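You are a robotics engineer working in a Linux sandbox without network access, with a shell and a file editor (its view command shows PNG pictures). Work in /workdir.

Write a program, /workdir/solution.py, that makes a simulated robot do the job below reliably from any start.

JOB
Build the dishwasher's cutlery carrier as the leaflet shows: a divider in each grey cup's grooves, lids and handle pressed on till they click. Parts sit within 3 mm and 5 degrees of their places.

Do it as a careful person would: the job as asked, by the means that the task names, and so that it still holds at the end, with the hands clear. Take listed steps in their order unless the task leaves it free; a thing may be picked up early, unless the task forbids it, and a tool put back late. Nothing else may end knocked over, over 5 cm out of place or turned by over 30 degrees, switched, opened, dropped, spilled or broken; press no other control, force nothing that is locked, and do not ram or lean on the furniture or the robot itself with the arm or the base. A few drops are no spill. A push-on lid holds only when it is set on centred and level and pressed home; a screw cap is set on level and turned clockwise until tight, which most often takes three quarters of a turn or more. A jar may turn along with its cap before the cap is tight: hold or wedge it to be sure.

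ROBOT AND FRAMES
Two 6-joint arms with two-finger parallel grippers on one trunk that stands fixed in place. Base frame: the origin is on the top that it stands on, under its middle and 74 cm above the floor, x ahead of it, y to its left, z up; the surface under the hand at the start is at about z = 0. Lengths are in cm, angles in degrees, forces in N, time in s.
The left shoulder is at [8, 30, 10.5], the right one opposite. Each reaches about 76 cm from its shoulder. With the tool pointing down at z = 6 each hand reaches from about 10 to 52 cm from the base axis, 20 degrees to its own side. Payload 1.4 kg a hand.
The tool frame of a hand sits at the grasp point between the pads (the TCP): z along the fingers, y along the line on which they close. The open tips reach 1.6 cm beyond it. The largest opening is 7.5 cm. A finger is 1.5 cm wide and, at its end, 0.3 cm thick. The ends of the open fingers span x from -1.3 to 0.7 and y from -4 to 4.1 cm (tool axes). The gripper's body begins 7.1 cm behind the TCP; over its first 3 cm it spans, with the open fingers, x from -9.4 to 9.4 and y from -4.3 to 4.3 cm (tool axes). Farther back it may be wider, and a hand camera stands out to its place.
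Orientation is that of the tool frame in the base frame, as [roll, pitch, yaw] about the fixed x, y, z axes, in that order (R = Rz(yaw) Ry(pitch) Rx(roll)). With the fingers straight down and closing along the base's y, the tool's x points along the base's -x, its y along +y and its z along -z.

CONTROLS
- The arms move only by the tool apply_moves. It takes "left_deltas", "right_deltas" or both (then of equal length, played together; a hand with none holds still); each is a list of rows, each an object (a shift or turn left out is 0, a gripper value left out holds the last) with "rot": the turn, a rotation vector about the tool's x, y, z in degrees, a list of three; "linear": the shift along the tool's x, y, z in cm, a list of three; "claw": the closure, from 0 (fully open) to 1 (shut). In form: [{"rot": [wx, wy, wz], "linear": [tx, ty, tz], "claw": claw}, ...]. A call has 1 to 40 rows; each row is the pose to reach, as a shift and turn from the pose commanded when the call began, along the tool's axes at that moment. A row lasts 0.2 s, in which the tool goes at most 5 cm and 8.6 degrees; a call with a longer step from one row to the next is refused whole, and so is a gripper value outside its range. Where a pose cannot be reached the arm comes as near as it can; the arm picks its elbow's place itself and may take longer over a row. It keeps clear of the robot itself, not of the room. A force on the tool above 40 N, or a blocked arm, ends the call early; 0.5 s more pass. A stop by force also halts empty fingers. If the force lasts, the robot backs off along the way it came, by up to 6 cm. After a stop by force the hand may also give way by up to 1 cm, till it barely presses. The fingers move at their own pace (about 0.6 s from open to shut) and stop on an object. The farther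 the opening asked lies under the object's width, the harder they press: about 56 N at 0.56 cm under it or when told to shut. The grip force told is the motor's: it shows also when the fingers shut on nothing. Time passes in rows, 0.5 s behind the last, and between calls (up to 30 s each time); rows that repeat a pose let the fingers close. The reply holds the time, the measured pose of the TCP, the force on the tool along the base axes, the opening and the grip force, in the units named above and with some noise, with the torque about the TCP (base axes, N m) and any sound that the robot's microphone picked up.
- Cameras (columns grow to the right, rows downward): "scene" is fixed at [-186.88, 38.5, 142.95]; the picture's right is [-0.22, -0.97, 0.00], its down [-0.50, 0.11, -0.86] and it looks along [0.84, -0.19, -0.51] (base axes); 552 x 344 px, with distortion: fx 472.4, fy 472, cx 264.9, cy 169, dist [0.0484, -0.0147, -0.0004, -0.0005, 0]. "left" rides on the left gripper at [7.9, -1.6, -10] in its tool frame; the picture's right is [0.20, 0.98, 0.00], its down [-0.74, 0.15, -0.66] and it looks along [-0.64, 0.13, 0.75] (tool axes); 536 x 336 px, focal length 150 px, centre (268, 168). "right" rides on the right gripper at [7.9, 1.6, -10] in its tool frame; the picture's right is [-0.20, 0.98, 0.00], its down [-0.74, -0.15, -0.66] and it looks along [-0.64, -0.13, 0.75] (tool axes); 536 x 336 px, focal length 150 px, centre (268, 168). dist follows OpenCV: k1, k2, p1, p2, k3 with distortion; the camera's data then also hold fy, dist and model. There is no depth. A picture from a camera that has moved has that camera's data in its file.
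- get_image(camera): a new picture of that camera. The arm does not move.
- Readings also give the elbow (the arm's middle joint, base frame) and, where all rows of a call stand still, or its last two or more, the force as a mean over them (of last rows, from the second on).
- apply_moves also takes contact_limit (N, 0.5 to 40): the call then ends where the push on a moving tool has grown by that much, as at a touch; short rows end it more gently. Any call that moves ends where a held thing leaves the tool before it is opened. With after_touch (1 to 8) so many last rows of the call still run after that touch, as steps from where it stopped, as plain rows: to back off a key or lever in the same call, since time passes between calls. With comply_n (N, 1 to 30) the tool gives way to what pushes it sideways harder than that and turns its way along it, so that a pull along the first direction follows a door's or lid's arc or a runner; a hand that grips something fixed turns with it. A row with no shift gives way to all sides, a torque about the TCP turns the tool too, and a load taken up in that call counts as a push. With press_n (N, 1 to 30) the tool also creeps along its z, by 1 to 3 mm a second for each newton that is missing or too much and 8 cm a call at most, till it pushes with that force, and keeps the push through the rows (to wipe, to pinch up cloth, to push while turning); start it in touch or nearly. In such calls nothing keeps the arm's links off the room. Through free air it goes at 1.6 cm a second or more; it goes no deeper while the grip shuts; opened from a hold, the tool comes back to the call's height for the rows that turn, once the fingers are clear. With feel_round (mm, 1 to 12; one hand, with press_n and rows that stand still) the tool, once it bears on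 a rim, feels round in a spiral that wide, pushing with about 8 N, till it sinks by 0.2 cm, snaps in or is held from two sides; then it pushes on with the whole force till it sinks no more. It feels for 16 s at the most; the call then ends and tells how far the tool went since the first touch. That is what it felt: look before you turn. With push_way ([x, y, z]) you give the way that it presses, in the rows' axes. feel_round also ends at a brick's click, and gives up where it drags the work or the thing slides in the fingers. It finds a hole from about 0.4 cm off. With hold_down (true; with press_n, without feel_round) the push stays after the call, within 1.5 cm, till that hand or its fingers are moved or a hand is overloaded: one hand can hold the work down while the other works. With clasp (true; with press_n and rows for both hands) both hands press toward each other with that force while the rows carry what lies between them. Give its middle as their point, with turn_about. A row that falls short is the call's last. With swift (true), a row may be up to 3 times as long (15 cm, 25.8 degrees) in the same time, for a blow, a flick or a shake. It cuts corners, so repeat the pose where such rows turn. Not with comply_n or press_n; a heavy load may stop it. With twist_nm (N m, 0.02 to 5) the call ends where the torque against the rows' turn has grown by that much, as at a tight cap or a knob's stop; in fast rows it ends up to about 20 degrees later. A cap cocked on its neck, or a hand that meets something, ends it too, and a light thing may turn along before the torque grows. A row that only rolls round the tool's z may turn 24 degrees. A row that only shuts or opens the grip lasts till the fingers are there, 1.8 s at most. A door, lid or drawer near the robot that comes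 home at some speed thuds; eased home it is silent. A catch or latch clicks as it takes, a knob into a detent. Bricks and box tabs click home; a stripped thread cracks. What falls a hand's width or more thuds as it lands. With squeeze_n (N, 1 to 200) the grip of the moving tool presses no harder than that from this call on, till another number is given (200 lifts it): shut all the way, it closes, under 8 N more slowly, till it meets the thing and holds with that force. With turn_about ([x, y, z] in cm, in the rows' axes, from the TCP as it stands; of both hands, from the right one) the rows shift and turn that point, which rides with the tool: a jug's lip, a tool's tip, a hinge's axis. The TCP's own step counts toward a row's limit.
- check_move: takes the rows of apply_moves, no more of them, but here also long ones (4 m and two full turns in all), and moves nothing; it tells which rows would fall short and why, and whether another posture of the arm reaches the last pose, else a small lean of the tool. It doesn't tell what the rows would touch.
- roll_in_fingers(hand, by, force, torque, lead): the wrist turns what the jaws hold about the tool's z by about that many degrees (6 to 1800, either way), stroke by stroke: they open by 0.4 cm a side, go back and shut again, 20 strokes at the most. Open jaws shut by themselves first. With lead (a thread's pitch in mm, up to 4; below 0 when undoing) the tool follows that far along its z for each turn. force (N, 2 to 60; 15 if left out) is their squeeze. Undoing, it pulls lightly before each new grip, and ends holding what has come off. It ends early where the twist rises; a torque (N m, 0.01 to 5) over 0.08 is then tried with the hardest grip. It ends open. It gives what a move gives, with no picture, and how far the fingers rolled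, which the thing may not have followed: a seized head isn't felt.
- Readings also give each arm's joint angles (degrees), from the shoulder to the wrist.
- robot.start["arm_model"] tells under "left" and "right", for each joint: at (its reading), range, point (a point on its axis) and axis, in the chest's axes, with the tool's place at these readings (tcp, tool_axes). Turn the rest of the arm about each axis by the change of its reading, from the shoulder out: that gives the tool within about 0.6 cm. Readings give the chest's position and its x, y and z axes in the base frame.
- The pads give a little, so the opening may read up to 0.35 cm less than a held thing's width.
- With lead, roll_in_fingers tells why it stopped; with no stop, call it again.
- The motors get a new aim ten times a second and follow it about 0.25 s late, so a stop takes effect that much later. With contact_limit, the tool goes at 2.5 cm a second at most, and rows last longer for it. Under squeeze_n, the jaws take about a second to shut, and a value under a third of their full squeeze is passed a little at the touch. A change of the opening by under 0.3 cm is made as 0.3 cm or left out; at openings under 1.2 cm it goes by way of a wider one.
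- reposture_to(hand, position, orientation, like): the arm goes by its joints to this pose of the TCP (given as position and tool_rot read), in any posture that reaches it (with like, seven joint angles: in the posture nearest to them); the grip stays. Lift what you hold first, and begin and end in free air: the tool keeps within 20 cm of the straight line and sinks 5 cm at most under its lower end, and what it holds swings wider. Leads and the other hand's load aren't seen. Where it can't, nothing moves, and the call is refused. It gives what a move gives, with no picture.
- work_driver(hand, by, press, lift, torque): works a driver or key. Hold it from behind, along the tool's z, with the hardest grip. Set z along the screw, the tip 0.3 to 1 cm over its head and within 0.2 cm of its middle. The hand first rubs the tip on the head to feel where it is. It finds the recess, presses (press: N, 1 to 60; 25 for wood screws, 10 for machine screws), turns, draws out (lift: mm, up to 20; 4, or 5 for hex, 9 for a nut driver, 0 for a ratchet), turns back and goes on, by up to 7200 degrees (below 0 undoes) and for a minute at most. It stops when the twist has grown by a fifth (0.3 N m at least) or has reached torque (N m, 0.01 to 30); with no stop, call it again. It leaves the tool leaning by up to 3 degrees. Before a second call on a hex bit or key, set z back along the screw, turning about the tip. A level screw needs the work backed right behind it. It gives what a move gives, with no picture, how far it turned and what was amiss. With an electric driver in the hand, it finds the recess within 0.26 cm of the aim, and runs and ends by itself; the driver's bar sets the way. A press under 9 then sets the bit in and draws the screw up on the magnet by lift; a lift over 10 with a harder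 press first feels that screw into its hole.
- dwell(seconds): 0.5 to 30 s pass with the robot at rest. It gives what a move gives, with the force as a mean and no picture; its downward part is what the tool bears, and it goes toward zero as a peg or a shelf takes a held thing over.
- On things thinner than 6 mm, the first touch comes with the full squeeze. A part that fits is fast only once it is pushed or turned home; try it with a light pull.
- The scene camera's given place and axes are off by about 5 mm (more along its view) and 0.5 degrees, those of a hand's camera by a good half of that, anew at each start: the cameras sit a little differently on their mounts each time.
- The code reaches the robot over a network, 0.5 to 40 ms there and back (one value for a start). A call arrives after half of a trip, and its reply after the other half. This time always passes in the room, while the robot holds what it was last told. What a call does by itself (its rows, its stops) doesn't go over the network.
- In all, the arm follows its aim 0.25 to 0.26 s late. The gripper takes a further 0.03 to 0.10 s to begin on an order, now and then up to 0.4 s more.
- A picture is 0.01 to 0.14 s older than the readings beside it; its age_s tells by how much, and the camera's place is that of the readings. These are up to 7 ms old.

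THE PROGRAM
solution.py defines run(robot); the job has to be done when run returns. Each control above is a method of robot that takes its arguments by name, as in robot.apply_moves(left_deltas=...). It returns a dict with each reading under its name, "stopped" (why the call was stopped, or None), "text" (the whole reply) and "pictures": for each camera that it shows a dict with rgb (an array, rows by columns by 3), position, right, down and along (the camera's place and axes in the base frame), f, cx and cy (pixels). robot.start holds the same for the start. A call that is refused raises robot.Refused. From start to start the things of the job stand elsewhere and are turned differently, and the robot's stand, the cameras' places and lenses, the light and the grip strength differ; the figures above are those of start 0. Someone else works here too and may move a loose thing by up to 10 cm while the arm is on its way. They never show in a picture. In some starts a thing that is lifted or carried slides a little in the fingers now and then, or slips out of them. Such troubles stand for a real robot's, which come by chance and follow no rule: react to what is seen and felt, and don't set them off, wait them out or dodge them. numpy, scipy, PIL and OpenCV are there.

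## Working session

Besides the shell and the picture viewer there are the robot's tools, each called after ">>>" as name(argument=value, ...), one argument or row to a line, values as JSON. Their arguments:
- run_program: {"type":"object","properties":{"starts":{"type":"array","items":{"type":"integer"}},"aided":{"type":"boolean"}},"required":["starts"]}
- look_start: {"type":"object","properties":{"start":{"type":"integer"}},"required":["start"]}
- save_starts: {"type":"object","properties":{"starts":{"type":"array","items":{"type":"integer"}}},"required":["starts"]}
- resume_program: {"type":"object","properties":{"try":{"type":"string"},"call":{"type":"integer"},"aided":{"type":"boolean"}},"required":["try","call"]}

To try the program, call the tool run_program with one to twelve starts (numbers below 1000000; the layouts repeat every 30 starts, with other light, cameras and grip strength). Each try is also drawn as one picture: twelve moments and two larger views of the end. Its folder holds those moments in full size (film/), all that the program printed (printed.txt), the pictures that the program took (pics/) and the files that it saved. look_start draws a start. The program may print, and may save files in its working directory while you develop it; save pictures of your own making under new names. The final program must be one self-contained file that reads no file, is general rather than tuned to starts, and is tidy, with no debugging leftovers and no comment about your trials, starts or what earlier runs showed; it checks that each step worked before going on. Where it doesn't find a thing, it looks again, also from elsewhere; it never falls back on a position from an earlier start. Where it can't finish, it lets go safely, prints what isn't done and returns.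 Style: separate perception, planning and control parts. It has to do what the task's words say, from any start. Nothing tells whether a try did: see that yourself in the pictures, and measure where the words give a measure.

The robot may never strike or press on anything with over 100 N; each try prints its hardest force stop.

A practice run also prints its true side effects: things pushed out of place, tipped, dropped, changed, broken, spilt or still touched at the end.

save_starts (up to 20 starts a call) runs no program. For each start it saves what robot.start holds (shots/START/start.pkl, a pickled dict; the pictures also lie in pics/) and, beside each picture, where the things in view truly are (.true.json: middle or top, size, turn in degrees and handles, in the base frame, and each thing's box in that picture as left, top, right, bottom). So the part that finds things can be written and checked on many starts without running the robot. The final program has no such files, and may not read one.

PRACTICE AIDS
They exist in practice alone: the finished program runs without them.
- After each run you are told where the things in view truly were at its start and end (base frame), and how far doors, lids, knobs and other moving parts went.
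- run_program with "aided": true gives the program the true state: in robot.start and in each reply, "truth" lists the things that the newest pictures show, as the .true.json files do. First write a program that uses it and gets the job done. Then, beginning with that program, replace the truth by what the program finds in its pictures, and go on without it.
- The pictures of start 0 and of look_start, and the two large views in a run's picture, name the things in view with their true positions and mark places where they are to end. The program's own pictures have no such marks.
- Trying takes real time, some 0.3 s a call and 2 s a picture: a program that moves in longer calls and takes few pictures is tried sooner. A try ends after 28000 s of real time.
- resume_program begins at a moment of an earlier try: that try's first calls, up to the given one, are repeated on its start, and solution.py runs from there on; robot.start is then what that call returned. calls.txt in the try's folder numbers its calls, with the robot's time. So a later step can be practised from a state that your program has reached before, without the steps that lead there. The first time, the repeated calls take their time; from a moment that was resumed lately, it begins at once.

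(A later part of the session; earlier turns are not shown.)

```bash
cd /workdir; ls; ls src dev runs; wc -l src/*.py; cat src/a_geometry.py
```

```text
dev
pics
runs
shots
solution.py
src
start0
dev:
V5.pkl
V5b.pkl
__pycache__
build.py
cal0.py
cal1.py
cal2.py
cal_16.pkl
cal_20.pkl
col.pkl
expl.py
fing.py
geo0.py
geo1.py
geo2.py
geo3.py
kin.py
kin0.py
lay0.png
lay1.png
lay2.png
layouts.py
m.png
m1.png
models.py
mont.py
prog.py
showlog.py
stiff.py
t_arm.py
t_col.py
t_track.py
util.py
vis.py
zoom.py

runs:
002_start1
004_start0
005_start0
006_start14
006_start16
006_start20
006_start4

src:
a_geometry.py
b_parts.py
c_perception.py
e_planning.py
f_control.py
  225 src/a_geometry.py
  127 src/b_parts.py
  378 src/c_perception.py
  152 src/e_planning.py
   97 src/f_control.py
  979 total
"""Builds the dishwasher's cutlery carrier: cups, dividers, lids and handle, in the leaflet's order.

Lengths are in cm and angles in degrees, unless a name says otherwise. A pose is a 4 x 4 matrix.
A twist is a small motion: a shift, then a rotation vector in radians.
"""
import itertools

import cv2
import numpy as np
from scipy.spatial.transform import Rotation


class Setback(Exception):
    """A step did not work out; the job looks again and goes on from what it sees."""


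# ======================================================================================
# Geometry
# ======================================================================================

def shift(x, y, z):
    pose = np.eye(4)
    pose[:3, 3] = x, y, z
    return pose


def turn(axis, degrees):
    """The rotation about 'x', 'y' or 'z'; an array of angles gives an array of poses."""
    angle = np.radians(degrees)
    i, j = {"x": (1, 2), "y": (2, 0), "z": (0, 1)}[axis]
    pose = np.zeros(np.shape(angle) + (4, 4)) + np.eye(4)
    pose[..., i, i] = pose[..., j, j] = np.cos(angle)
    pose[..., j, i] = np.sin(angle)
    pose[..., i, j] = -np.sin(angle)
    return pose


def inverse(pose):
    result = np.zeros_like(pose)
    result[..., :3, :3] = np.swapaxes(pose[..., :3, :3], -1, -2)
    result[..., :3, 3:] = -result[..., :3, :3] @ pose[..., :3, 3:]
    result[..., 3, 3] = 1
    return result


def carry(pose, points):
    return points @ np.swapaxes(pose[..., :3, :3], -1, -2) + pose[..., None, :3, 3]


def from_twist(twist):
    pose = shift(*twist[:3])
    pose[:3, :3] = cv2.Rodrigues(np.array(twist[3:], float))[0]
    return pose


def to_twist(pose):
    return np.r_[pose[:3, 3], Rotation.from_matrix(pose[:3, :3]).as_rotvec()]


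def adjoint(pose):
    """Turns a twist in the pose's own axes into one in its parent's axes."""
    x, y, z = pose[:3, 3]
    result = np.zeros((6, 6))
    result[:3, :3] = result[3:, 3:] = pose[:3, :3]
    result[:3, 3:] = np.array([[0, -z, y], [z, 0, -x], [-y, x, 0]]) @ pose[:3, :3]
    return result


def spread(*sigmas):
    """The variances of a twist, from three deviations in cm and three in degrees."""
    return np.r_[sigmas[:3], np.radians(sigmas[3:])] ** 2


def gap(a, b):
    """The distance and the angle between two poses."""
    twist = to_twist(inverse(a) @ b)
    return np.linalg.norm(twist[:3]), np.degrees(np.linalg.norm(twist[3:]))


def heading(pose):
    return np.degrees(np.arctan2(pose[1, 0], pose[0, 0]))


def on_table(x, y, yaw):
    return shift(x, y, 0) @ turn("z", yaw)


def pointing_down(position, yaw=0.0, pitch=0.0):
    """A tool pose whose camera faces along yaw, the fingers leaning that way by pitch."""
    return shift(*position) @ turn("z", yaw) @ turn("y", 180 - pitch)


def raised(pose, height):
    return shift(0, 0, height) @ pose


def between(a, b, share):
    return a @ from_twist(share * to_twist(inverse(a) @ b))


def beads(start, end, step):
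    count = int(np.ceil(np.linalg.norm(np.subtract(end, start)[:3]) / step)) + 1
    return np.linspace(start, end, count)


# ======================================================================================
# The robot's build
# ======================================================================================

SIDES = {"left": 1, "right": -1}
JOINT_LOW = np.array([-148.0, -88, 2, -88, 2, -118])
JOINT_HIGH = np.array([173.0, 118, 175, 88, 178, 118])
UPPER_ARM, FOREARM, WRIST_LINK = 26.4, np.array([24.5, 0, 6.0]), 7.4
TOOL = shift(16.63, 0, -4.4) @ turn("y", 90)
OPEN = 7.5


def arm_base(sign):
    return shift(6, 30 * sign, 10.49)


def link_frames(sign, joints):
    """The frames of the six joints and of the tool, for one posture or an array of them."""
    q = np.moveaxis(joints, -1, 0)
    steps = [turn("z", -sign * q[0]),
             shift(2, 0, 0) @ turn("y", q[1]),
             shift(0, 0, UPPER_ARM) @ turn("y", q[2] - 90),
             shift(*FOREARM) @ turn("y", q[3]),
             shift(WRIST_LINK, 0, 0) @ turn("z", sign * (q[4] - 90)),
             turn("x", -sign * q[5]),
             TOOL]
    return list(itertools.accumulate(steps, np.matmul, initial=arm_base(sign)))[1:]


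def joint_axes(sign, frames):
    """Each joint's twist per radian, as columns, in the base frame."""
    columns = [(-sign, 2), (1, 1), (1, 1), (1, 1), (sign, 2), (-sign, 0)]
    axes = np.stack([way * f[..., :3, k] for (way, k), f in zip(columns, frames)], -2)
    origins = np.stack([f[..., :3, 3] for f in frames[:6]], -2)
    return np.swapaxes(np.concatenate([np.cross(origins, axes), axes], -1), -1, -2)


def solve_joints(sign, tool):
    """The elbow-up posture that gives a tool pose (or an array of them); NaN beyond reach."""
    wrist = inverse(arm_base(sign)) @ tool @ inverse(TOOL)
    x, y, z = np.moveaxis(wrist[..., :3, 3], -1, 0)
    azimuth = np.degrees(np.arctan2(y, x))
    local = turn("z", -azimuth) @ wrist
    side = np.degrees(np.arcsin(np.clip(local[..., 1, 0], -1, 1)))
    pitch = (np.degrees(np.arctan2(-local[..., 2, 0], local[..., 0, 0])) + 90) % 360 - 90
    rest = turn("z", -side) @ turn("y", -pitch) @ local
    roll = np.degrees(np.arctan2(rest[..., 2, 1], rest[..., 1, 1]))
    out = np.hypot(x, y) - 2 - WRIST_LINK * np.cos(np.radians(pitch))
    up = z + WRIST_LINK * np.sin(np.radians(pitch))
    span, fore = np.hypot(out, up), np.linalg.norm(FOREARM)
    with np.errstate(invalid="ignore"):
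        at_elbow = np.arccos((UPPER_ARM ** 2 + fore ** 2 - span ** 2) / (2 * UPPER_ARM * fore))
        at_shoulder = np.arccos((UPPER_ARM ** 2 + span ** 2 - fore ** 2) / (2 * UPPER_ARM * span))
    shoulder = np.degrees(np.arctan2(out, up) - at_shoulder)
    elbow = 180 - np.degrees(at_elbow - np.arctan2(FOREARM[2], FOREARM[0]))
    return np.stack([-sign * azimuth, shoulder, elbow, pitch - shoulder - elbow + 90,
                     90 + sign * side, -sign * roll], -1)


def joint_room(joints):
    """Degrees left to the nearest joint limit."""
    return np.nan_to_num(np.minimum(joints - JOINT_LOW, JOINT_HIGH - joints).min(-1), nan=-99)


def gravity_torques(sign, frames):
    """What the links' weight puts on each joint, in N m."""
    masses = [(1, (0, 0, 13), 1.4), (2, (12, 0, 5), 1.0), (3, (5, 0, 2), 0.45),
              (4, (0, 0, 0), 0.4), (5, (7, 0, 0), 0.7)]
    axes = joint_axes(sign, frames)
    torques = 0
    for link, centre, mass in masses:
        x, y = np.moveaxis((frames[link] @ np.r_[centre, 1])[..., :2, None], -2, 0)
        rise = axes[..., 2, :] + axes[..., 3, :] * y - axes[..., 4, :] * x
        torques = torques - 0.098 * mass * rise * (np.arange(6) <= link)
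    return torques


def camera_mount(sign):
    pose = shift(7.92, -1.64 * sign, -10.02)
    axes = [[0.2035 * sign, 0.979, 0], [-0.7385, 0.1535 * sign, -0.6566], [-0.643, 0.1337 * sign, 0.7542]]
    pose[:3, :3] = Rotation.from_matrix(np.transpose(axes)).as_matrix()
    return pose


# A finger's corners in the tool frame; y counts outward from its gripping face.
FINGER = np.array([[0.75, 0, 1.4], [0.75, 0.25, 1.4], [-0.5, 0, 1.6], [-0.5, 0.25, 1.6],
                   [0.8, 0, -1.3], [0.8, 0.75, -1.3], [-2.4, 0, -1.3], [-2.4, 0.75, -1.3],
                   [0.8, 0, -5.6], [0.8, 2.45, -5.6], [-5.8, 0, -5.6], [-5.8, 2.5, -5.6]])

# The outline of the open right hand as its camera sees it: line ends in the tool frame.
HAND_OUTLINE = np.array([
    [-5.20, 6.43, -6.10, 0.73, 6.22, -6.27], [0.80, 6.17, -5.54, 0.83, 4.52, -1.64],
    [0.83, 4.40, -1.23, 0.83, 3.98, 1.07], [-4.53, 3.81, -5.17, -0.26, 3.65, 0.97],
    [0.69, -6.02, -6.82, 0.67, -6.03, -5.08], [0.69, -5.98, -4.89, 0.68, -4.48, -1.25],
    [0.70, -4.38, -0.83, 0.76, -3.95, 1.13], [-4.14, -3.68, -3.78, -0.40, -3.63, 1.14],
    [-0.02, 2.99, -7.10, -0.04, 0.16, -7.12], [0.48, -0.46, -6.35, 0.46, -1.54, -6.32],
    [-4.02, 2.76, -10.17, -4.02, 2.83, -9.19], [-4.05, -2.87, -10.15, -4.03, -2.91, -9.01],
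]).reshape(-1, 2, 3)


def finger_corners(opening):
    return [(FINGER + [0, opening / 2, 0]) * [1, way, 1] for way in (1, -1)]


# Balls that enclose the arm: link, then x, y, z and radius of the first and the last ball of a row.
ARM_BALLS = [(1, (0, 0, 0, 5.5), (0, 0, 26.4, 4.8)), (2, (3, 0, 5, 4), (24.5, 0, 6, 4)),
             (3, (3, 0, 0, 4), (7.4, 0, 4, 4.5)), (5, (0, 0, 0, 3.8), (6, 0, 0, 3.5)),
             (6, (-7.8, -4.4, -7.6, 1.8), (-7.8, 4.4, -7.6, 1.8)),
             (6, (-4.4, -4.4, -7.6, 1.9), (-4.4, 4.4, -7.6, 1.9)),
             (6, (-0.8, -4.4, -7.6, 1.8), (-0.8, 4.4, -7.6, 1.8)),
             (6, (1, 0, -12, 1.8), (6, 0, -11, 1.8)), (6, (8.5, -1.6, -10.7, 2), (8.5, 1.6, -10.7, 2))]


def arm_balls(frames):
    """Centres and radii of the balls round an arm, its fingers left out."""
    rows = [(link, beads(first, last, 0.9 * first[3])) for link, first, last in ARM_BALLS]
    return (np.concatenate([carry(frames[link], row[:, :3]) for link, row in rows], -2),
            np.concatenate([row[:, 3] for _, row in rows]))
```

```bash
cd /workdir; cat src/b_parts.py
```

```text
# ======================================================================================
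# The parts
# ======================================================================================

class Solid:
    """A shape that is symmetric in x and y, built by adding and cutting out boxes in turn.

    A box is (x0, x1, y0, y1, z0, z1, filled). The shape keeps points along its edges.
    """

    def __init__(self, boxes, spacing=0.3):
        mirrored = [(np.round([sorted((sx * b[0], sx * b[1])), sorted((sy * b[2], sy * b[3])), b[4:6]], 3), b[6])
                    for b in boxes for sx in (1, -1) for sy in (1, -1)]
        self.cuts = [np.unique([ends[axis] for ends, _ in mirrored]) for axis in range(3)]
        self.filled = np.zeros([len(c) + 1 for c in self.cuts], bool)
        for ends, filled in mirrored:
            self.filled[tuple(slice(*np.searchsorted(c, e) + 1) for c, e in zip(self.cuts, ends))] = filled
        self.low, self.high = (np.array([c[end] for c in self.cuts]) for end in (0, -1))
        rows = np.concatenate([row for axis in range(3) for row in self._edges(axis, spacing)])
        self.points, self.along, self.outward = rows[:, :3], rows[:, 3:6], rows[:, 6:9]
        self.convex = rows[:, 9] > 0

    def _edges(self, a, spacing):
        """Yields rows of point, direction, outward signs and convexity for the edges along axis a."""
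        b, c = (a + 1) % 3, (a + 2) % 3
        cells = self.filled.transpose(a, b, c).astype(int)
        codes = cells[:, :-1, :-1] + 2 * cells[:, 1:, :-1] + 4 * cells[:, :-1, 1:] + 8 * cells[:, 1:, 1:]
        corners = {1: (1, 1, 1), 2: (-1, 1, 1), 4: (1, -1, 1), 8: (-1, -1, 1),
                   14: (-1, -1, 0), 13: (1, -1, 0), 11: (-1, 1, 0), 7: (1, 1, 0)}
        for j, k in zip(*np.nonzero(np.isin(codes, list(corners)).any(0))):
            stop = 0
            for code, run in itertools.groupby(codes[:, j, k]):
                start, stop = stop, stop + len(list(run))
                if code not in corners:
                    continue
                first, last = self.cuts[a][start - 1], self.cuts[a][stop - 1]
                if last - first > 0.32:
                    rows = np.zeros((max(1, round((last - first) / spacing)), 10))
                    rows[:, a] = first + (np.arange(len(rows)) + 0.5) / len(rows) * (last - first)
                    rows[:, [b, c, 3 + a]] = self.cuts[b][j], self.cuts[c][k], 1
                    rows[:, [6 + b, 6 + c, 9]] = corners[code]
                    yield rows

    def hides(self, eye, points):
        """Whether the shape lies between the eye and each point."""
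        rays = points - eye
        rays[np.abs(rays) < 1e-9] = 1e-9
        ends = np.stack([self.low - eye, self.high - eye])[:, None] / rays
        near, far = np.maximum(ends.min(0).max(1), 0), np.minimum(ends.max(0).min(1), 1)
        hidden = np.zeros(len(points), bool)
        index = np.nonzero(near < far)[0]
        if len(index):
            rays = rays[index]
            steps = np.concatenate([(c - e) / r[:, None] for c, e, r in zip(self.cuts, eye, rays.T)], 1)
            steps = np.sort(np.clip(steps, near[index, None], far[index, None]), 1)
            row, column = np.nonzero(np.diff(steps) > 1e-6)
            middles = eye + (steps[row, column] + steps[row, column + 1])[:, None] / 2 * rays[row]
            inside = self.filled[tuple(np.searchsorted(c, m) for c, m in zip(self.cuts, middles.T))]
            hidden[index[row[inside]]] = True
        return hidden


class Kind:
    """A sort of thing: its colour, its plain body (boxes) and the openings that detail it."""

    def __init__(self, name, colour, body, details=(), spacing=0.3):
        self.name, self.colour = name, colour
        self.plain = Solid([box + (True,) for box in body], spacing)
        self.fine = Solid([box + (True,) for box in body] + list(details), spacing)
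        corners = np.reshape(body, (-1, 3, 2))
        self.box_middles, self.box_halves = corners.mean(2), np.diff(corners)[..., 0] / 2
        grids = [itertools.product(*(beads([a], [b], 1.5)[:, 0] for a, b in box)) for box in corners]
        grid = np.array([point for grid in grids for point in grid])
        self.dots = np.unique(np.round(np.concatenate([grid, grid * [-1, -1, 1]]), 2), axis=0)

    def distance(self, points):
        """How far points in the thing's own axes are from its body; below zero inside it."""
        folded = np.c_[np.abs(points[:, :2]), points[:, 2]]
        beyond = np.abs(folded[:, None] - self.box_middles) - self.box_halves
        return (np.linalg.norm(np.maximum(beyond, 0), axis=2) + np.minimum(beyond.max(2), 0)).min(1)


def holes(xs, ys, zs):
    return [(*x, *y, *z, False) for x in xs for y in ys for z in zs]


def slots(middles, width):
    return [(m - width / 2, m + width / 2) for m in middles]


CUP_HEIGHT, CUP_FLOOR = 10.0, 0.3
CUP_BODY = [(2.6, 2.9, -4.5, 4.5, 0, 10), (-2.9, 2.9, 4.2, 4.5, 0, 10), (-2.9, 2.9, -4.5, 4.5, 0, 0.3)]
CUP_SLOTS = (holes(slots((0, 1.04, 2.08), 0.4), [(4.2, 4.5)], [(1, 3.6), (4.2, 8.8)])
             + holes([(2.6, 2.9)], slots(0.975 * np.arange(0.5, 4), 0.4), [(1, 3.6), (4.2, 8.8)]))
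LID_BODY = [(-2.9, 2.9, -4.5, 4.5, 0.7, 1), (-1.5, 1.5, -0.5, 0.5, 1, 2.6)]
LID_SKIRT = [(2.4, 2.55, 0, 4.15, 0, 0.7, True), (0, 2.55, 4.0, 4.15, 0, 0.7, True)]

GREY_CUP = Kind("grey cup", "light", CUP_BODY, CUP_SLOTS)
GREEN_CUP = Kind("green cup", "green", CUP_BODY, CUP_SLOTS)
BLUE_LID = Kind("slotted lid", "blue", LID_BODY,
                LID_SKIRT + holes([(0, 0.8), (1.13, 2.4)], [(0.17, 2.08), (2.42, 4)], [(0.7, 1)]))
GREEN_LID = Kind("mesh lid", "green", LID_BODY, LID_SKIRT)
DIVIDER = Kind("divider", "light", [(-2.55, 2.55, -0.13, 0.13, 0, 8.9)],
               holes([(0, 0.26), (0.76, 1.28), (1.78, 2.05)], [(0, 0.13)], [(0.5, 4.2), (4.7, 8.4)]))
FRAME = Kind("frame", "dark",
             [(-12.5, 12.5, -4.85, 4.85, 0, 0.35), (-12.5, 12.5, 4.62, 4.85, 0, 2.85),
              (-0.1, 0.1, -4.85, 4.85, 0, 2.85), (6.1, 6.3, -4.85, 4.85, 0, 2.85),
              (12.3, 12.5, -4.85, 4.85, 0, 2.85), (13.0, 14.45, -1.43, 1.43, 0, 3.6)],
             holes([(k * 1.045 + 0.21, min(k * 1.045 + 0.84, 12.1)) for k in range(12)],
                   [(0.2, 2.22), (2.62, 4.4)], [(0, 0.35)])
             + [(12.5, 14.8, 0, 1.2, 0, 0.35, True), (12.5, 13.0, 0, 0.8, 0, 2.5, True),
                (13.27, 14.2, 0, 1.18, 0.35, 3.6, False)])
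HANDLE = Kind("handle", "mixed", [(13.45, 14.05, -1, 1, 0, 17.6), (-14.05, 14.05, -1, 1, 16.95, 17.6),
                                  (-5.5, 5.5, -1.15, 1.15, 16.05, 17.75)])
DIVIDER_STAND = Kind("divider stand", "wood", [(-11.5, 11.5, -3, 3, 0, 1.2), (-3, 3, -0.6, 0.6, 0, 3),
                                               (4.8, 10.8, -0.6, 0.6, 0, 3)], spacing=0.5)
HANDLE_STAND = Kind("handle stand", "wood", [(-15, 15, -3, 3, 0, 1.2), (13, 14.5, -1.45, 1.45, 0, 3.4)],
                    spacing=0.5)
LEAFLET = Kind("leaflet", "paper", [(-21, 21, -0.1, 0.1, 0, 28.2)], spacing=1.0)
TRUNK = Kind("trunk", "dark", [(-5.5, 5.5, -5.5, 5.5, 0, 7), (-3.5, 3.5, -3.5, 3.5, 0, 12), (-2, 2, -2, 2, 0, 70)],
             spacing=3)

STAND_FLOOR, DIVIDER_PITCH = 1.2, 7.8
FRAME_FLOOR, FRAME_WALL, SOCKET_TOP, BAY_PITCH = 0.35, 2.85, 3.6, 6.2
LID_SKIRT_HEIGHT = 0.7
```

```bash
cd /workdir; cat src/c_perception.py
```

```text
# ======================================================================================
# Perception
# ======================================================================================

class Picture:
    """A hand camera's picture, prepared for measuring edges and colours."""

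    def __init__(self, shot, sign):
        rgb = shot["rgb"].astype(np.float32)
        self.height, self.width = rgb.shape[:2]
        self.focal, self.centre = shot["f"], np.array([shot["cx"], shot["cy"]]) - 0.5
        self.tone = cv2.GaussianBlur(np.log(rgb + 20), (0, 0), 0.6)
        self.rgb, self.sign = rgb, sign
        self.blind = np.zeros(rgb.shape[:2], np.uint8)

    def cover_hand(self, tool_in_camera, opening):
        """Marks the pixels that the camera's own hand takes up."""
        housing = np.array([[73, 168], [-47, 168], [-87, 128], [-117, 83], [-104, 56], [108, 56], [103, 108]])
        cv2.fillPoly(self.blind, [np.int32(housing * [-self.sign, 1] + self.centre + 0.5)], 1)
        for corners in finger_corners(opening):
            for piece in (corners[:8], corners[4:]):
                pixels = np.int32(np.round(self.project(carry(tool_in_camera, piece))))
                cv2.fillConvexPoly(self.blind, cv2.convexHull(pixels), 1)
        self.blind = cv2.dilate(self.blind, np.ones((5, 5), np.uint8))

    def project(self, points):
        return self.focal * points[..., :2] / np.maximum(points[..., 2:], 0.5) + self.centre

    def shows(self, points):
        """Whether points (in the camera's axes) fall into the free part of the picture."""
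        pixels = self.project(points)
        inside = (points[..., 2] > 1.5) & (pixels > 2).all(-1) & (pixels < [self.width - 3, self.height - 3]).all(-1)
        return inside & (self.lookup(self.blind, pixels) == 0)

    def lookup(self, layer, pixels):
        columns = np.clip(pixels[..., 0] + 0.5, 0, self.width - 1).astype(int)
        rows = np.clip(pixels[..., 1] + 0.5, 0, self.height - 1).astype(int)
        return layer[rows, columns]

    def edges_across(self, pixels, normals, reach):
        """Scans across each pixel in half-pixel steps: the edges' offsets and strengths (0 to 1)."""
        steps = np.arange(-reach - 1, reach + 1.1, 0.5, dtype=np.float32)
        line = np.float32(pixels)[:, None] + steps[:, None] * np.float32(normals)[:, None]
        sideways = np.float32(normals[:, None, ::-1] * [1, -1])
        profile = sum(cv2.remap(self.tone, line + k * sideways, None, cv2.INTER_LINEAR,
                                borderMode=cv2.BORDER_REPLICATE) for k in (-1, 0, 1)) / 3
        red, green, blue = np.moveaxis(profile[:, 2:] - profile[:, :-2], -1, 0)
        grey = (red + green + blue) / 3
        slope = np.sqrt(grey ** 2 + 4 * ((red - grey) ** 2 + (green - grey) ** 2 + (blue - grey) ** 2))
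        before, here, after = slope[:, :-2], slope[:, 1:-1], slope[:, 2:]
        peak = (here >= after) & (here > before)
        offsets = steps[2:-2] + 0.25 * peak * (before - after) / np.minimum(before - 2 * here + after, -1e-6)
        return offsets, peak * here ** 2 / (here ** 2 + 0.06 ** 2)


class Edges:
    """Points on a thing's edges, in its own axes, that a picture should show."""

    def __init__(self, picture, points, along):
        self.picture, self.points, self.along = picture, points, along
        self.share, self.clarity = 1.0, np.ones(len(points))

    @classmethod
    def in_view(cls, picture, solid, pose, screens=(), most=600):
        """The solid's edges that neither it nor the screens (solid, pose in the camera) hide."""
        eye = inverse(pose)[:3, 3]
        facing = ((eye - solid.points) * solid.outward > 0).sum(1)
        index = np.nonzero(np.where(solid.convex, facing > 0, facing == 2))[0]
        lifted = solid.points + 0.02 * solid.outward
        index = index[~solid.hides(eye, lifted[index])]
        unscreened = max(len(index), 1)
        index = index[picture.shows(carry(pose, solid.points[index]))]
        for other, other_pose in screens:
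            camera = inverse(other_pose)
            index = index[~other.hides(camera[:3, 3], carry(camera @ pose, lifted[index]))]
        chosen = index[np.linspace(0, len(index) - 1, min(len(index), most)).astype(int)]
        edges = cls(picture, solid.points[chosen], solid.along[chosen])
        edges.share = len(index) / unscreened
        if len(index):
            edges.discount_crowded(pose, solid.points[index], solid.along[index])
        return edges

    def discount_crowded(self, pose, points, along):
        """Trusts an edge less where a parallel one runs too near for the picture to tell them apart."""
        pixels, normals, _, _ = self.linearise(pose)
        apart = np.float32(self.picture.project(carry(pose, points)))[None] - np.float32(pixels)[:, None]
        across = np.abs(apart[..., 0] * normals[:, :1] + apart[..., 1] * normals[:, 1:])
        lengthwise = np.abs(apart[..., 0] * normals[:, 1:] - apart[..., 1] * normals[:, :1])
        rival = (across > 0.4) & (lengthwise < 2.5) & (self.along @ along.T > 0.5)
        self.clarity = np.clip((np.where(rival, across, 9).min(1) / 2.5) ** 2, 0.15, 1)

    def linearise(self, pose):
        """Pixels, normals, the pixels' shift along these per twist of the thing, and weights."""
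        points, along = carry(pose, self.points), self.along @ pose[:3, :3].T
        depth = np.maximum(points[:, 2:], 1.0)
        tangents = along[:, :2] * depth - points[:, :2] * along[:, 2:]
        lengths = np.linalg.norm(tangents, axis=1, keepdims=True) + 1e-9
        normals = tangents[:, ::-1] * [-1, 1] / lengths
        scale = self.picture.focal / depth
        gradient = np.c_[normals, -(normals * points[:, :2] / depth).sum(1)] * scale @ pose[:3, :3]
        weights = np.minimum(0.15 * lengths * scale / depth, 1)[:, 0] * self.clarity
        return self.picture.project(points), normals, np.c_[gradient, np.cross(self.points, gradient)], weights

    def doubt(self, pose, covariance):
        """How many pixels the edges may be off."""
        _, _, jacobian, weights = self.linearise(pose)
        return np.sqrt(np.average((jacobian @ covariance * jacobian).sum(1), weights=weights))

    def search(self, pose, twist, covariance, scale, rng):
        """The best of many twists that move the edges by about `scale` pixels."""
        pixels, normals, jacobian, weights = self.linearise(pose @ from_twist(twist))
        prior = np.linalg.inv(covariance)
        narrowed = np.linalg.inv(prior + jacobian.T * weights @ jacobian / (weights.sum() * scale ** 2))
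        trials = rng.standard_normal((700, 6)) @ np.linalg.cholesky(narrowed).T * 1.3
        trials[0] = 0
        reach, width = np.ceil(3 * scale), max(0.8, scale / 3)
        _, strengths = self.picture.edges_across(pixels, normals, reach)
        table = np.zeros_like(strengths)
        for k in range(-int(4 * width), int(4 * width) + 1):
            np.maximum(table, np.roll(strengths, k, 1) * np.float32(np.exp(-(k / width) ** 2 / 8)), out=table)
        table[:, [0, -1]] = 0.2
        columns = np.clip(2 * (np.float32(trials) @ np.float32(jacobian.T) + reach) + 0.5, 0, table.shape[1] - 1)
        scores = table[np.arange(len(table)), columns.astype(np.int32)] @ weights / weights.sum()
        trials += twist
        return trials[np.argmax(scores - 0.004 * (trials @ prior * trials).sum(1))]

    def refine(self, pose, twist, covariance):
        """Draws the edges onto the nearest ones in the picture: twist, its information and a score."""
        prior = np.linalg.inv(covariance)
        for width in (1.5, 1.2, 1.0, 0.8, 0.8):
            pixels, normals, jacobian, weights = self.linearise(pose @ from_twist(twist))
            offsets, strengths = self.picture.edges_across(pixels, normals, np.ceil(2.5 * width))
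            strengths = strengths * np.exp(-0.5 * (offsets / width) ** 2)
            best = np.arange(len(pixels)), strengths.argmax(1)
            independent = 30 / (30 + weights.sum())
            weighted = jacobian.T * weights * strengths[best] * independent / (0.5 * width) ** 2
            information = weighted @ jacobian
            twist = twist + np.linalg.solve(information + prior, weighted @ offsets[best] - prior @ twist)
        return twist, information, np.average(strengths[best], weights=weights)


class Fit:
    """Where a picture shows a thing that was expected at `pose` in the camera, give or take `covariance`."""

    def __init__(self, picture, kind, pose, covariance, screens, rng, slack=np.zeros(6)):
        self.twist, self.score, self.size, self.share = np.zeros(6), 0.0, 0.0, 0.0
        edges = Edges.in_view(picture, kind.plain, pose, screens, 250)
        if len(edges.points) < 15:
            return
        self.share = edges.share
        self.slack = slack if self.share > 0.55 else 0 * slack
        self.prior = covariance + np.diag(self.slack)
        self.doubt = edges.doubt(pose, self.prior)
        scale = min(1.5 * self.doubt, 14)
        while scale > 4:
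            self.twist = edges.search(pose, self.twist, self.prior, scale, rng)
            scale /= 2
        edges = Edges.in_view(picture, kind.fine, pose @ from_twist(self.twist), screens)
        if len(edges.points) < 15:
            return
        while scale > 1.2:
            self.twist = edges.search(pose, self.twist, self.prior, scale, rng)
            scale /= 2
        self.twist, self.information, self.score = edges.refine(pose, self.twist, self.prior)
        self.pull = np.linalg.solve(self.prior, self.twist)
        self.pose = pose @ from_twist(self.twist)
        self.size = edges.linearise(self.pose)[3].sum()
        self.shifted = self._evidence(self.prior) > self._evidence(covariance) + 4

    def _evidence(self, covariance):
        """The log likelihood of this fit, had the thing been expected within that covariance."""
        pull = self.pull + self.information @ self.twist
        blend = np.eye(6) + self.information @ covariance
        return (pull @ covariance @ np.linalg.solve(blend, pull) - np.linalg.slogdet(blend)[1]) / 2

    def good(self):
        """A strong match, on enough of the thing that it cannot have caught the wrong edges."""
        return self.score > 0.45 and self.size > 25 and (self.share > 0.55 or self.doubt < 2.5)


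class Hand:
    """What is known of one arm: its readings, and by how much the true hand lies off them."""

    BASE, OFFSET, SAG, PLAY, TOOL, MOUNT = (slice(k, k + 6) for k in range(0, 36, 6))
    PLAY_VARIANCE = np.array([0.15, 0.15, 0.2, 0.25, 0.3, 0.3]) ** 2

    def __init__(self, world, side):
        self.world, self.side, self.sign = world, side, SIDES[side]
        mean = np.zeros(36)
        mean[self.BASE] = 0, 0, -0.3, 0, np.radians(-1.1), 0
        mean[self.SAG] = 0, 0.07, 0.07, 0.5, 0.15, 0
        self.slot = world.extend(mean, np.r_[
            spread(0.8, 0.3, 0.4, 0.3, 0.5, 0.3), np.square([0.5, 0.6, 1, 1, 1.3, 2]),
            np.square([0.01, 0.04, 0.1, 0.2, 0.2, 0.01]), self.PLAY_VARIANCE,
            spread(0.25, 0.25, 0.3, 0.3, 0.3, 0.3), spread(0.15, 0.16, 0.25, 0.2, 0.2, 0.2)])
        self.joints, self.opening = None, OPEN

    def read(self, reply):
        """Takes new readings; the joints' play is forgotten as far as the arm has moved."""
        tool = shift(*reply[self.side + "_position"])
        tool[:3, :3] = Rotation.from_euler("xyz", reply[self.side + "_tool_rot"], degrees=True).as_matrix()
        joints, finer = np.delete(reply[self.side + "_joint angles"], 2), solve_joints(self.sign, tool)
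        if np.all(np.abs(finer - joints) < 1):
            joints = finer
        if self.joints is not None:
            moved = np.abs(joints - self.joints)
            kept = np.exp(-(moved + 0.3 * moved.max()) / 25)
            self.world.fade(self.slot[self.PLAY], kept, self.PLAY_VARIANCE * (1 - kept ** 2))
        self.joints, self.opening = joints, reply[self.side + "_grip_width"]

    def frames(self, joints):
        """The true frames of links and tool at these joint readings."""
        errors = self.world.state[self.slot]
        sag = errors[self.SAG] * gravity_torques(self.sign, link_frames(self.sign, joints))
        base = arm_base(self.sign) @ from_twist(errors[self.BASE]) @ inverse(arm_base(self.sign))
        frames = [base @ f for f in link_frames(self.sign, joints + errors[self.OFFSET] + errors[self.PLAY] + sag)]
        frames[-1] = frames[-1] @ from_twist(errors[self.TOOL])
        return frames

    def joints_for(self, tool):
        """The joint readings at which the tool truly has this pose (or array of poses)."""
        joints = wanted = solve_joints(self.sign, tool)
        for _ in range(3):
            joints = joints + wanted - solve_joints(self.sign, self.frames(joints)[-1])
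        return joints

    def pose(self):
        return self.frames(self.joints)[-1]

    def mount(self):
        return camera_mount(self.sign) @ from_twist(self.world.state[self.slot[self.MOUNT]])

    def locate(self):
        """The tool's pose, and its twist in the base frame per change of the world's state."""
        frames = self.frames(self.joints)
        per_degree = np.radians(joint_axes(self.sign, frames))
        torques = gravity_torques(self.sign, frames)
        jacobian = np.zeros((6, len(self.world.state)))
        jacobian[:, self.slot[:self.MOUNT.start]] = np.hstack([
            adjoint(arm_base(self.sign)), per_degree, per_degree * torques, per_degree, adjoint(frames[-1])])
        return frames[-1], jacobian

    def locate_camera(self):
        tool, jacobian = self.locate()
        camera = tool @ self.mount()
        jacobian[:, self.slot[self.MOUNT]] = adjoint(camera)
        return camera, jacobian


class Part:
    """A thing whose pose is tracked: on the table, in a hand or seated in another part."""

    def __init__(self, world, kind):
        self.world, self.kind = world, kind
        self.slot = world.extend(np.zeros(6), np.ones(6))
        self.parent, self.anchor, self.slack = None, np.eye(4), np.zeros(6)

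    def put(self, parent, pose, variances, slack=None):
        """Sets the pose anew, in the axes of the parent (None for the table).

        The slack tells how the part may shift unnoticed; it is the variances if left out.
        """
        self.parent, self.anchor, self.slack = parent, pose, variances if slack is None else slack
        self.world.fade(self.slot, np.zeros(6), variances)

    def loosen(self, variances):
        self.world.fade(self.slot, np.ones(6), variances)

    def local(self):
        return self.anchor @ from_twist(self.world.state[self.slot])

    def pose(self):
        return self.local() if self.parent is None else self.parent.pose() @ self.local()

    def locate(self):
        pose, jacobian = np.eye(4), np.zeros((6, len(self.world.state)))
        if self.parent is not None:
            pose, jacobian = self.parent.locate()
        pose = pose @ self.local()
        jacobian[:, self.slot] = adjoint(pose)
        return pose, jacobian


class World:
    """A Kalman filter over both arms' errors and the poses of all things found."""

    def __init__(self):
        self.state, self.covariance = np.zeros(0), np.zeros((0, 0))
        self.rng = np.random.default_rng(0)
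        self.hands = {side: Hand(self, side) for side in SIDES}
        self.parts = []

    def extend(self, mean, variances):
        slot = len(self.state) + np.arange(len(mean))
        self.state = np.r_[self.state, mean]
        self.covariance = np.pad(self.covariance, (0, len(mean)))
        self.covariance[slot, slot] = variances
        return slot

    def fade(self, slot, kept, variances):
        self.state[slot] *= kept
        self.covariance[slot] *= kept[:, None]
        self.covariance[:, slot] *= kept
        self.covariance[slot, slot] += variances

    def add(self, kind, *placing):
        self.parts.append(Part(self, kind))
        self.parts[-1].put(*placing)
        return self.parts[-1]

    def all(self, kind):
        return [part for part in self.parts if part.kind is kind]

    def load(self, hand):
        """The part in that hand, if any."""
        return next((part for part in self.parts if part.parent is hand), None)

    def seen_from(self, hand, thing):
        """A thing's pose in the hand's camera, and its own twist per change of the state."""
        camera, camera_jacobian = hand.locate_camera()
        pose, jacobian = thing.locate()
        return inverse(camera) @ pose, adjoint(inverse(pose)) @ (jacobian - camera_jacobian)

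    def absorb(self, hand, thing, measured, information, pull):
        """Corrects the state by a fit: the thing's pose in the camera, and which way the edges still pull it."""
        start = self.state.copy()
        for _ in range(2):
            pose, jacobian = self.seen_from(hand, thing)
            cross = self.covariance @ jacobian.T
            gain = cross @ np.linalg.inv(np.eye(6) + information @ jacobian @ cross)
            miss = to_twist(inverse(pose) @ measured) + jacobian @ (self.state - start)
            self.state = start + gain @ (pull + information @ miss)
        self.covariance -= gain @ information @ cross.T
        self.covariance = (self.covariance + self.covariance.T) / 2

    def measure_mount(self, hand, picture):
        """Finds how the camera sits on the open hand from the hand's outline."""
        lines = HAND_OUTLINE * [1, -hand.sign, 1]
        points = np.concatenate([np.linspace(a, b, 21)[1::2] for a, b in lines])
        along = np.repeat(lines[:, 1] - lines[:, 0], 10, 0)
        edges = Edges(picture, points, along / np.linalg.norm(along, axis=1, keepdims=True))
        pose, jacobian = self.seen_from(hand, hand)
        covariance, twist = jacobian @ self.covariance @ jacobian.T, np.zeros(6)
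        for scale in (6, 3, 1.5):
            twist = edges.search(pose, twist, covariance, scale, self.rng)
        twist, information, score = edges.refine(pose, twist, covariance)
        if score > 0.45:
            self.absorb(hand, hand, pose @ from_twist(twist), information, np.linalg.solve(covariance, twist))

    def screens(self, hand, but=None):
        camera = inverse(hand.pose() @ hand.mount())
        return {part: (part.kind.plain, camera @ part.pose()) for part in self.parts if part is not but}

    def fit(self, hand, picture, part, screens):
        pose, jacobian = self.seen_from(hand, part)
        others = [screen for other, screen in screens.items() if other is not part]
        return Fit(picture, part.kind, pose, jacobian @ self.covariance @ jacobian.T, others, self.rng, part.slack)

    def track(self, hand, picture, wanted=(), most=6):
        """Fits the wanted things and those that show best, the largest first, and returns their fits."""
        screens = self.screens(hand)
        sizes = {}
        for part, (solid, pose) in screens.items():
            points = carry(pose, solid.points[::8])
            sizes[part] = np.sum(picture.shows(points) / np.maximum(np.linalg.norm(points, axis=1), 15) ** 2)
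        fits = {}
        for rank, part in enumerate(sorted(sizes, key=sizes.get, reverse=True)):
            if rank >= most and part not in wanted:
                continue
            fit = fits[part] = self.fit(hand, picture, part, screens)
            if fit.good():
                if fit.shifted:
                    part.loosen(part.slack)
                self.absorb(hand, part, fit.pose, fit.information, fit.pull)
                screens = self.screens(hand)
        return fits
```

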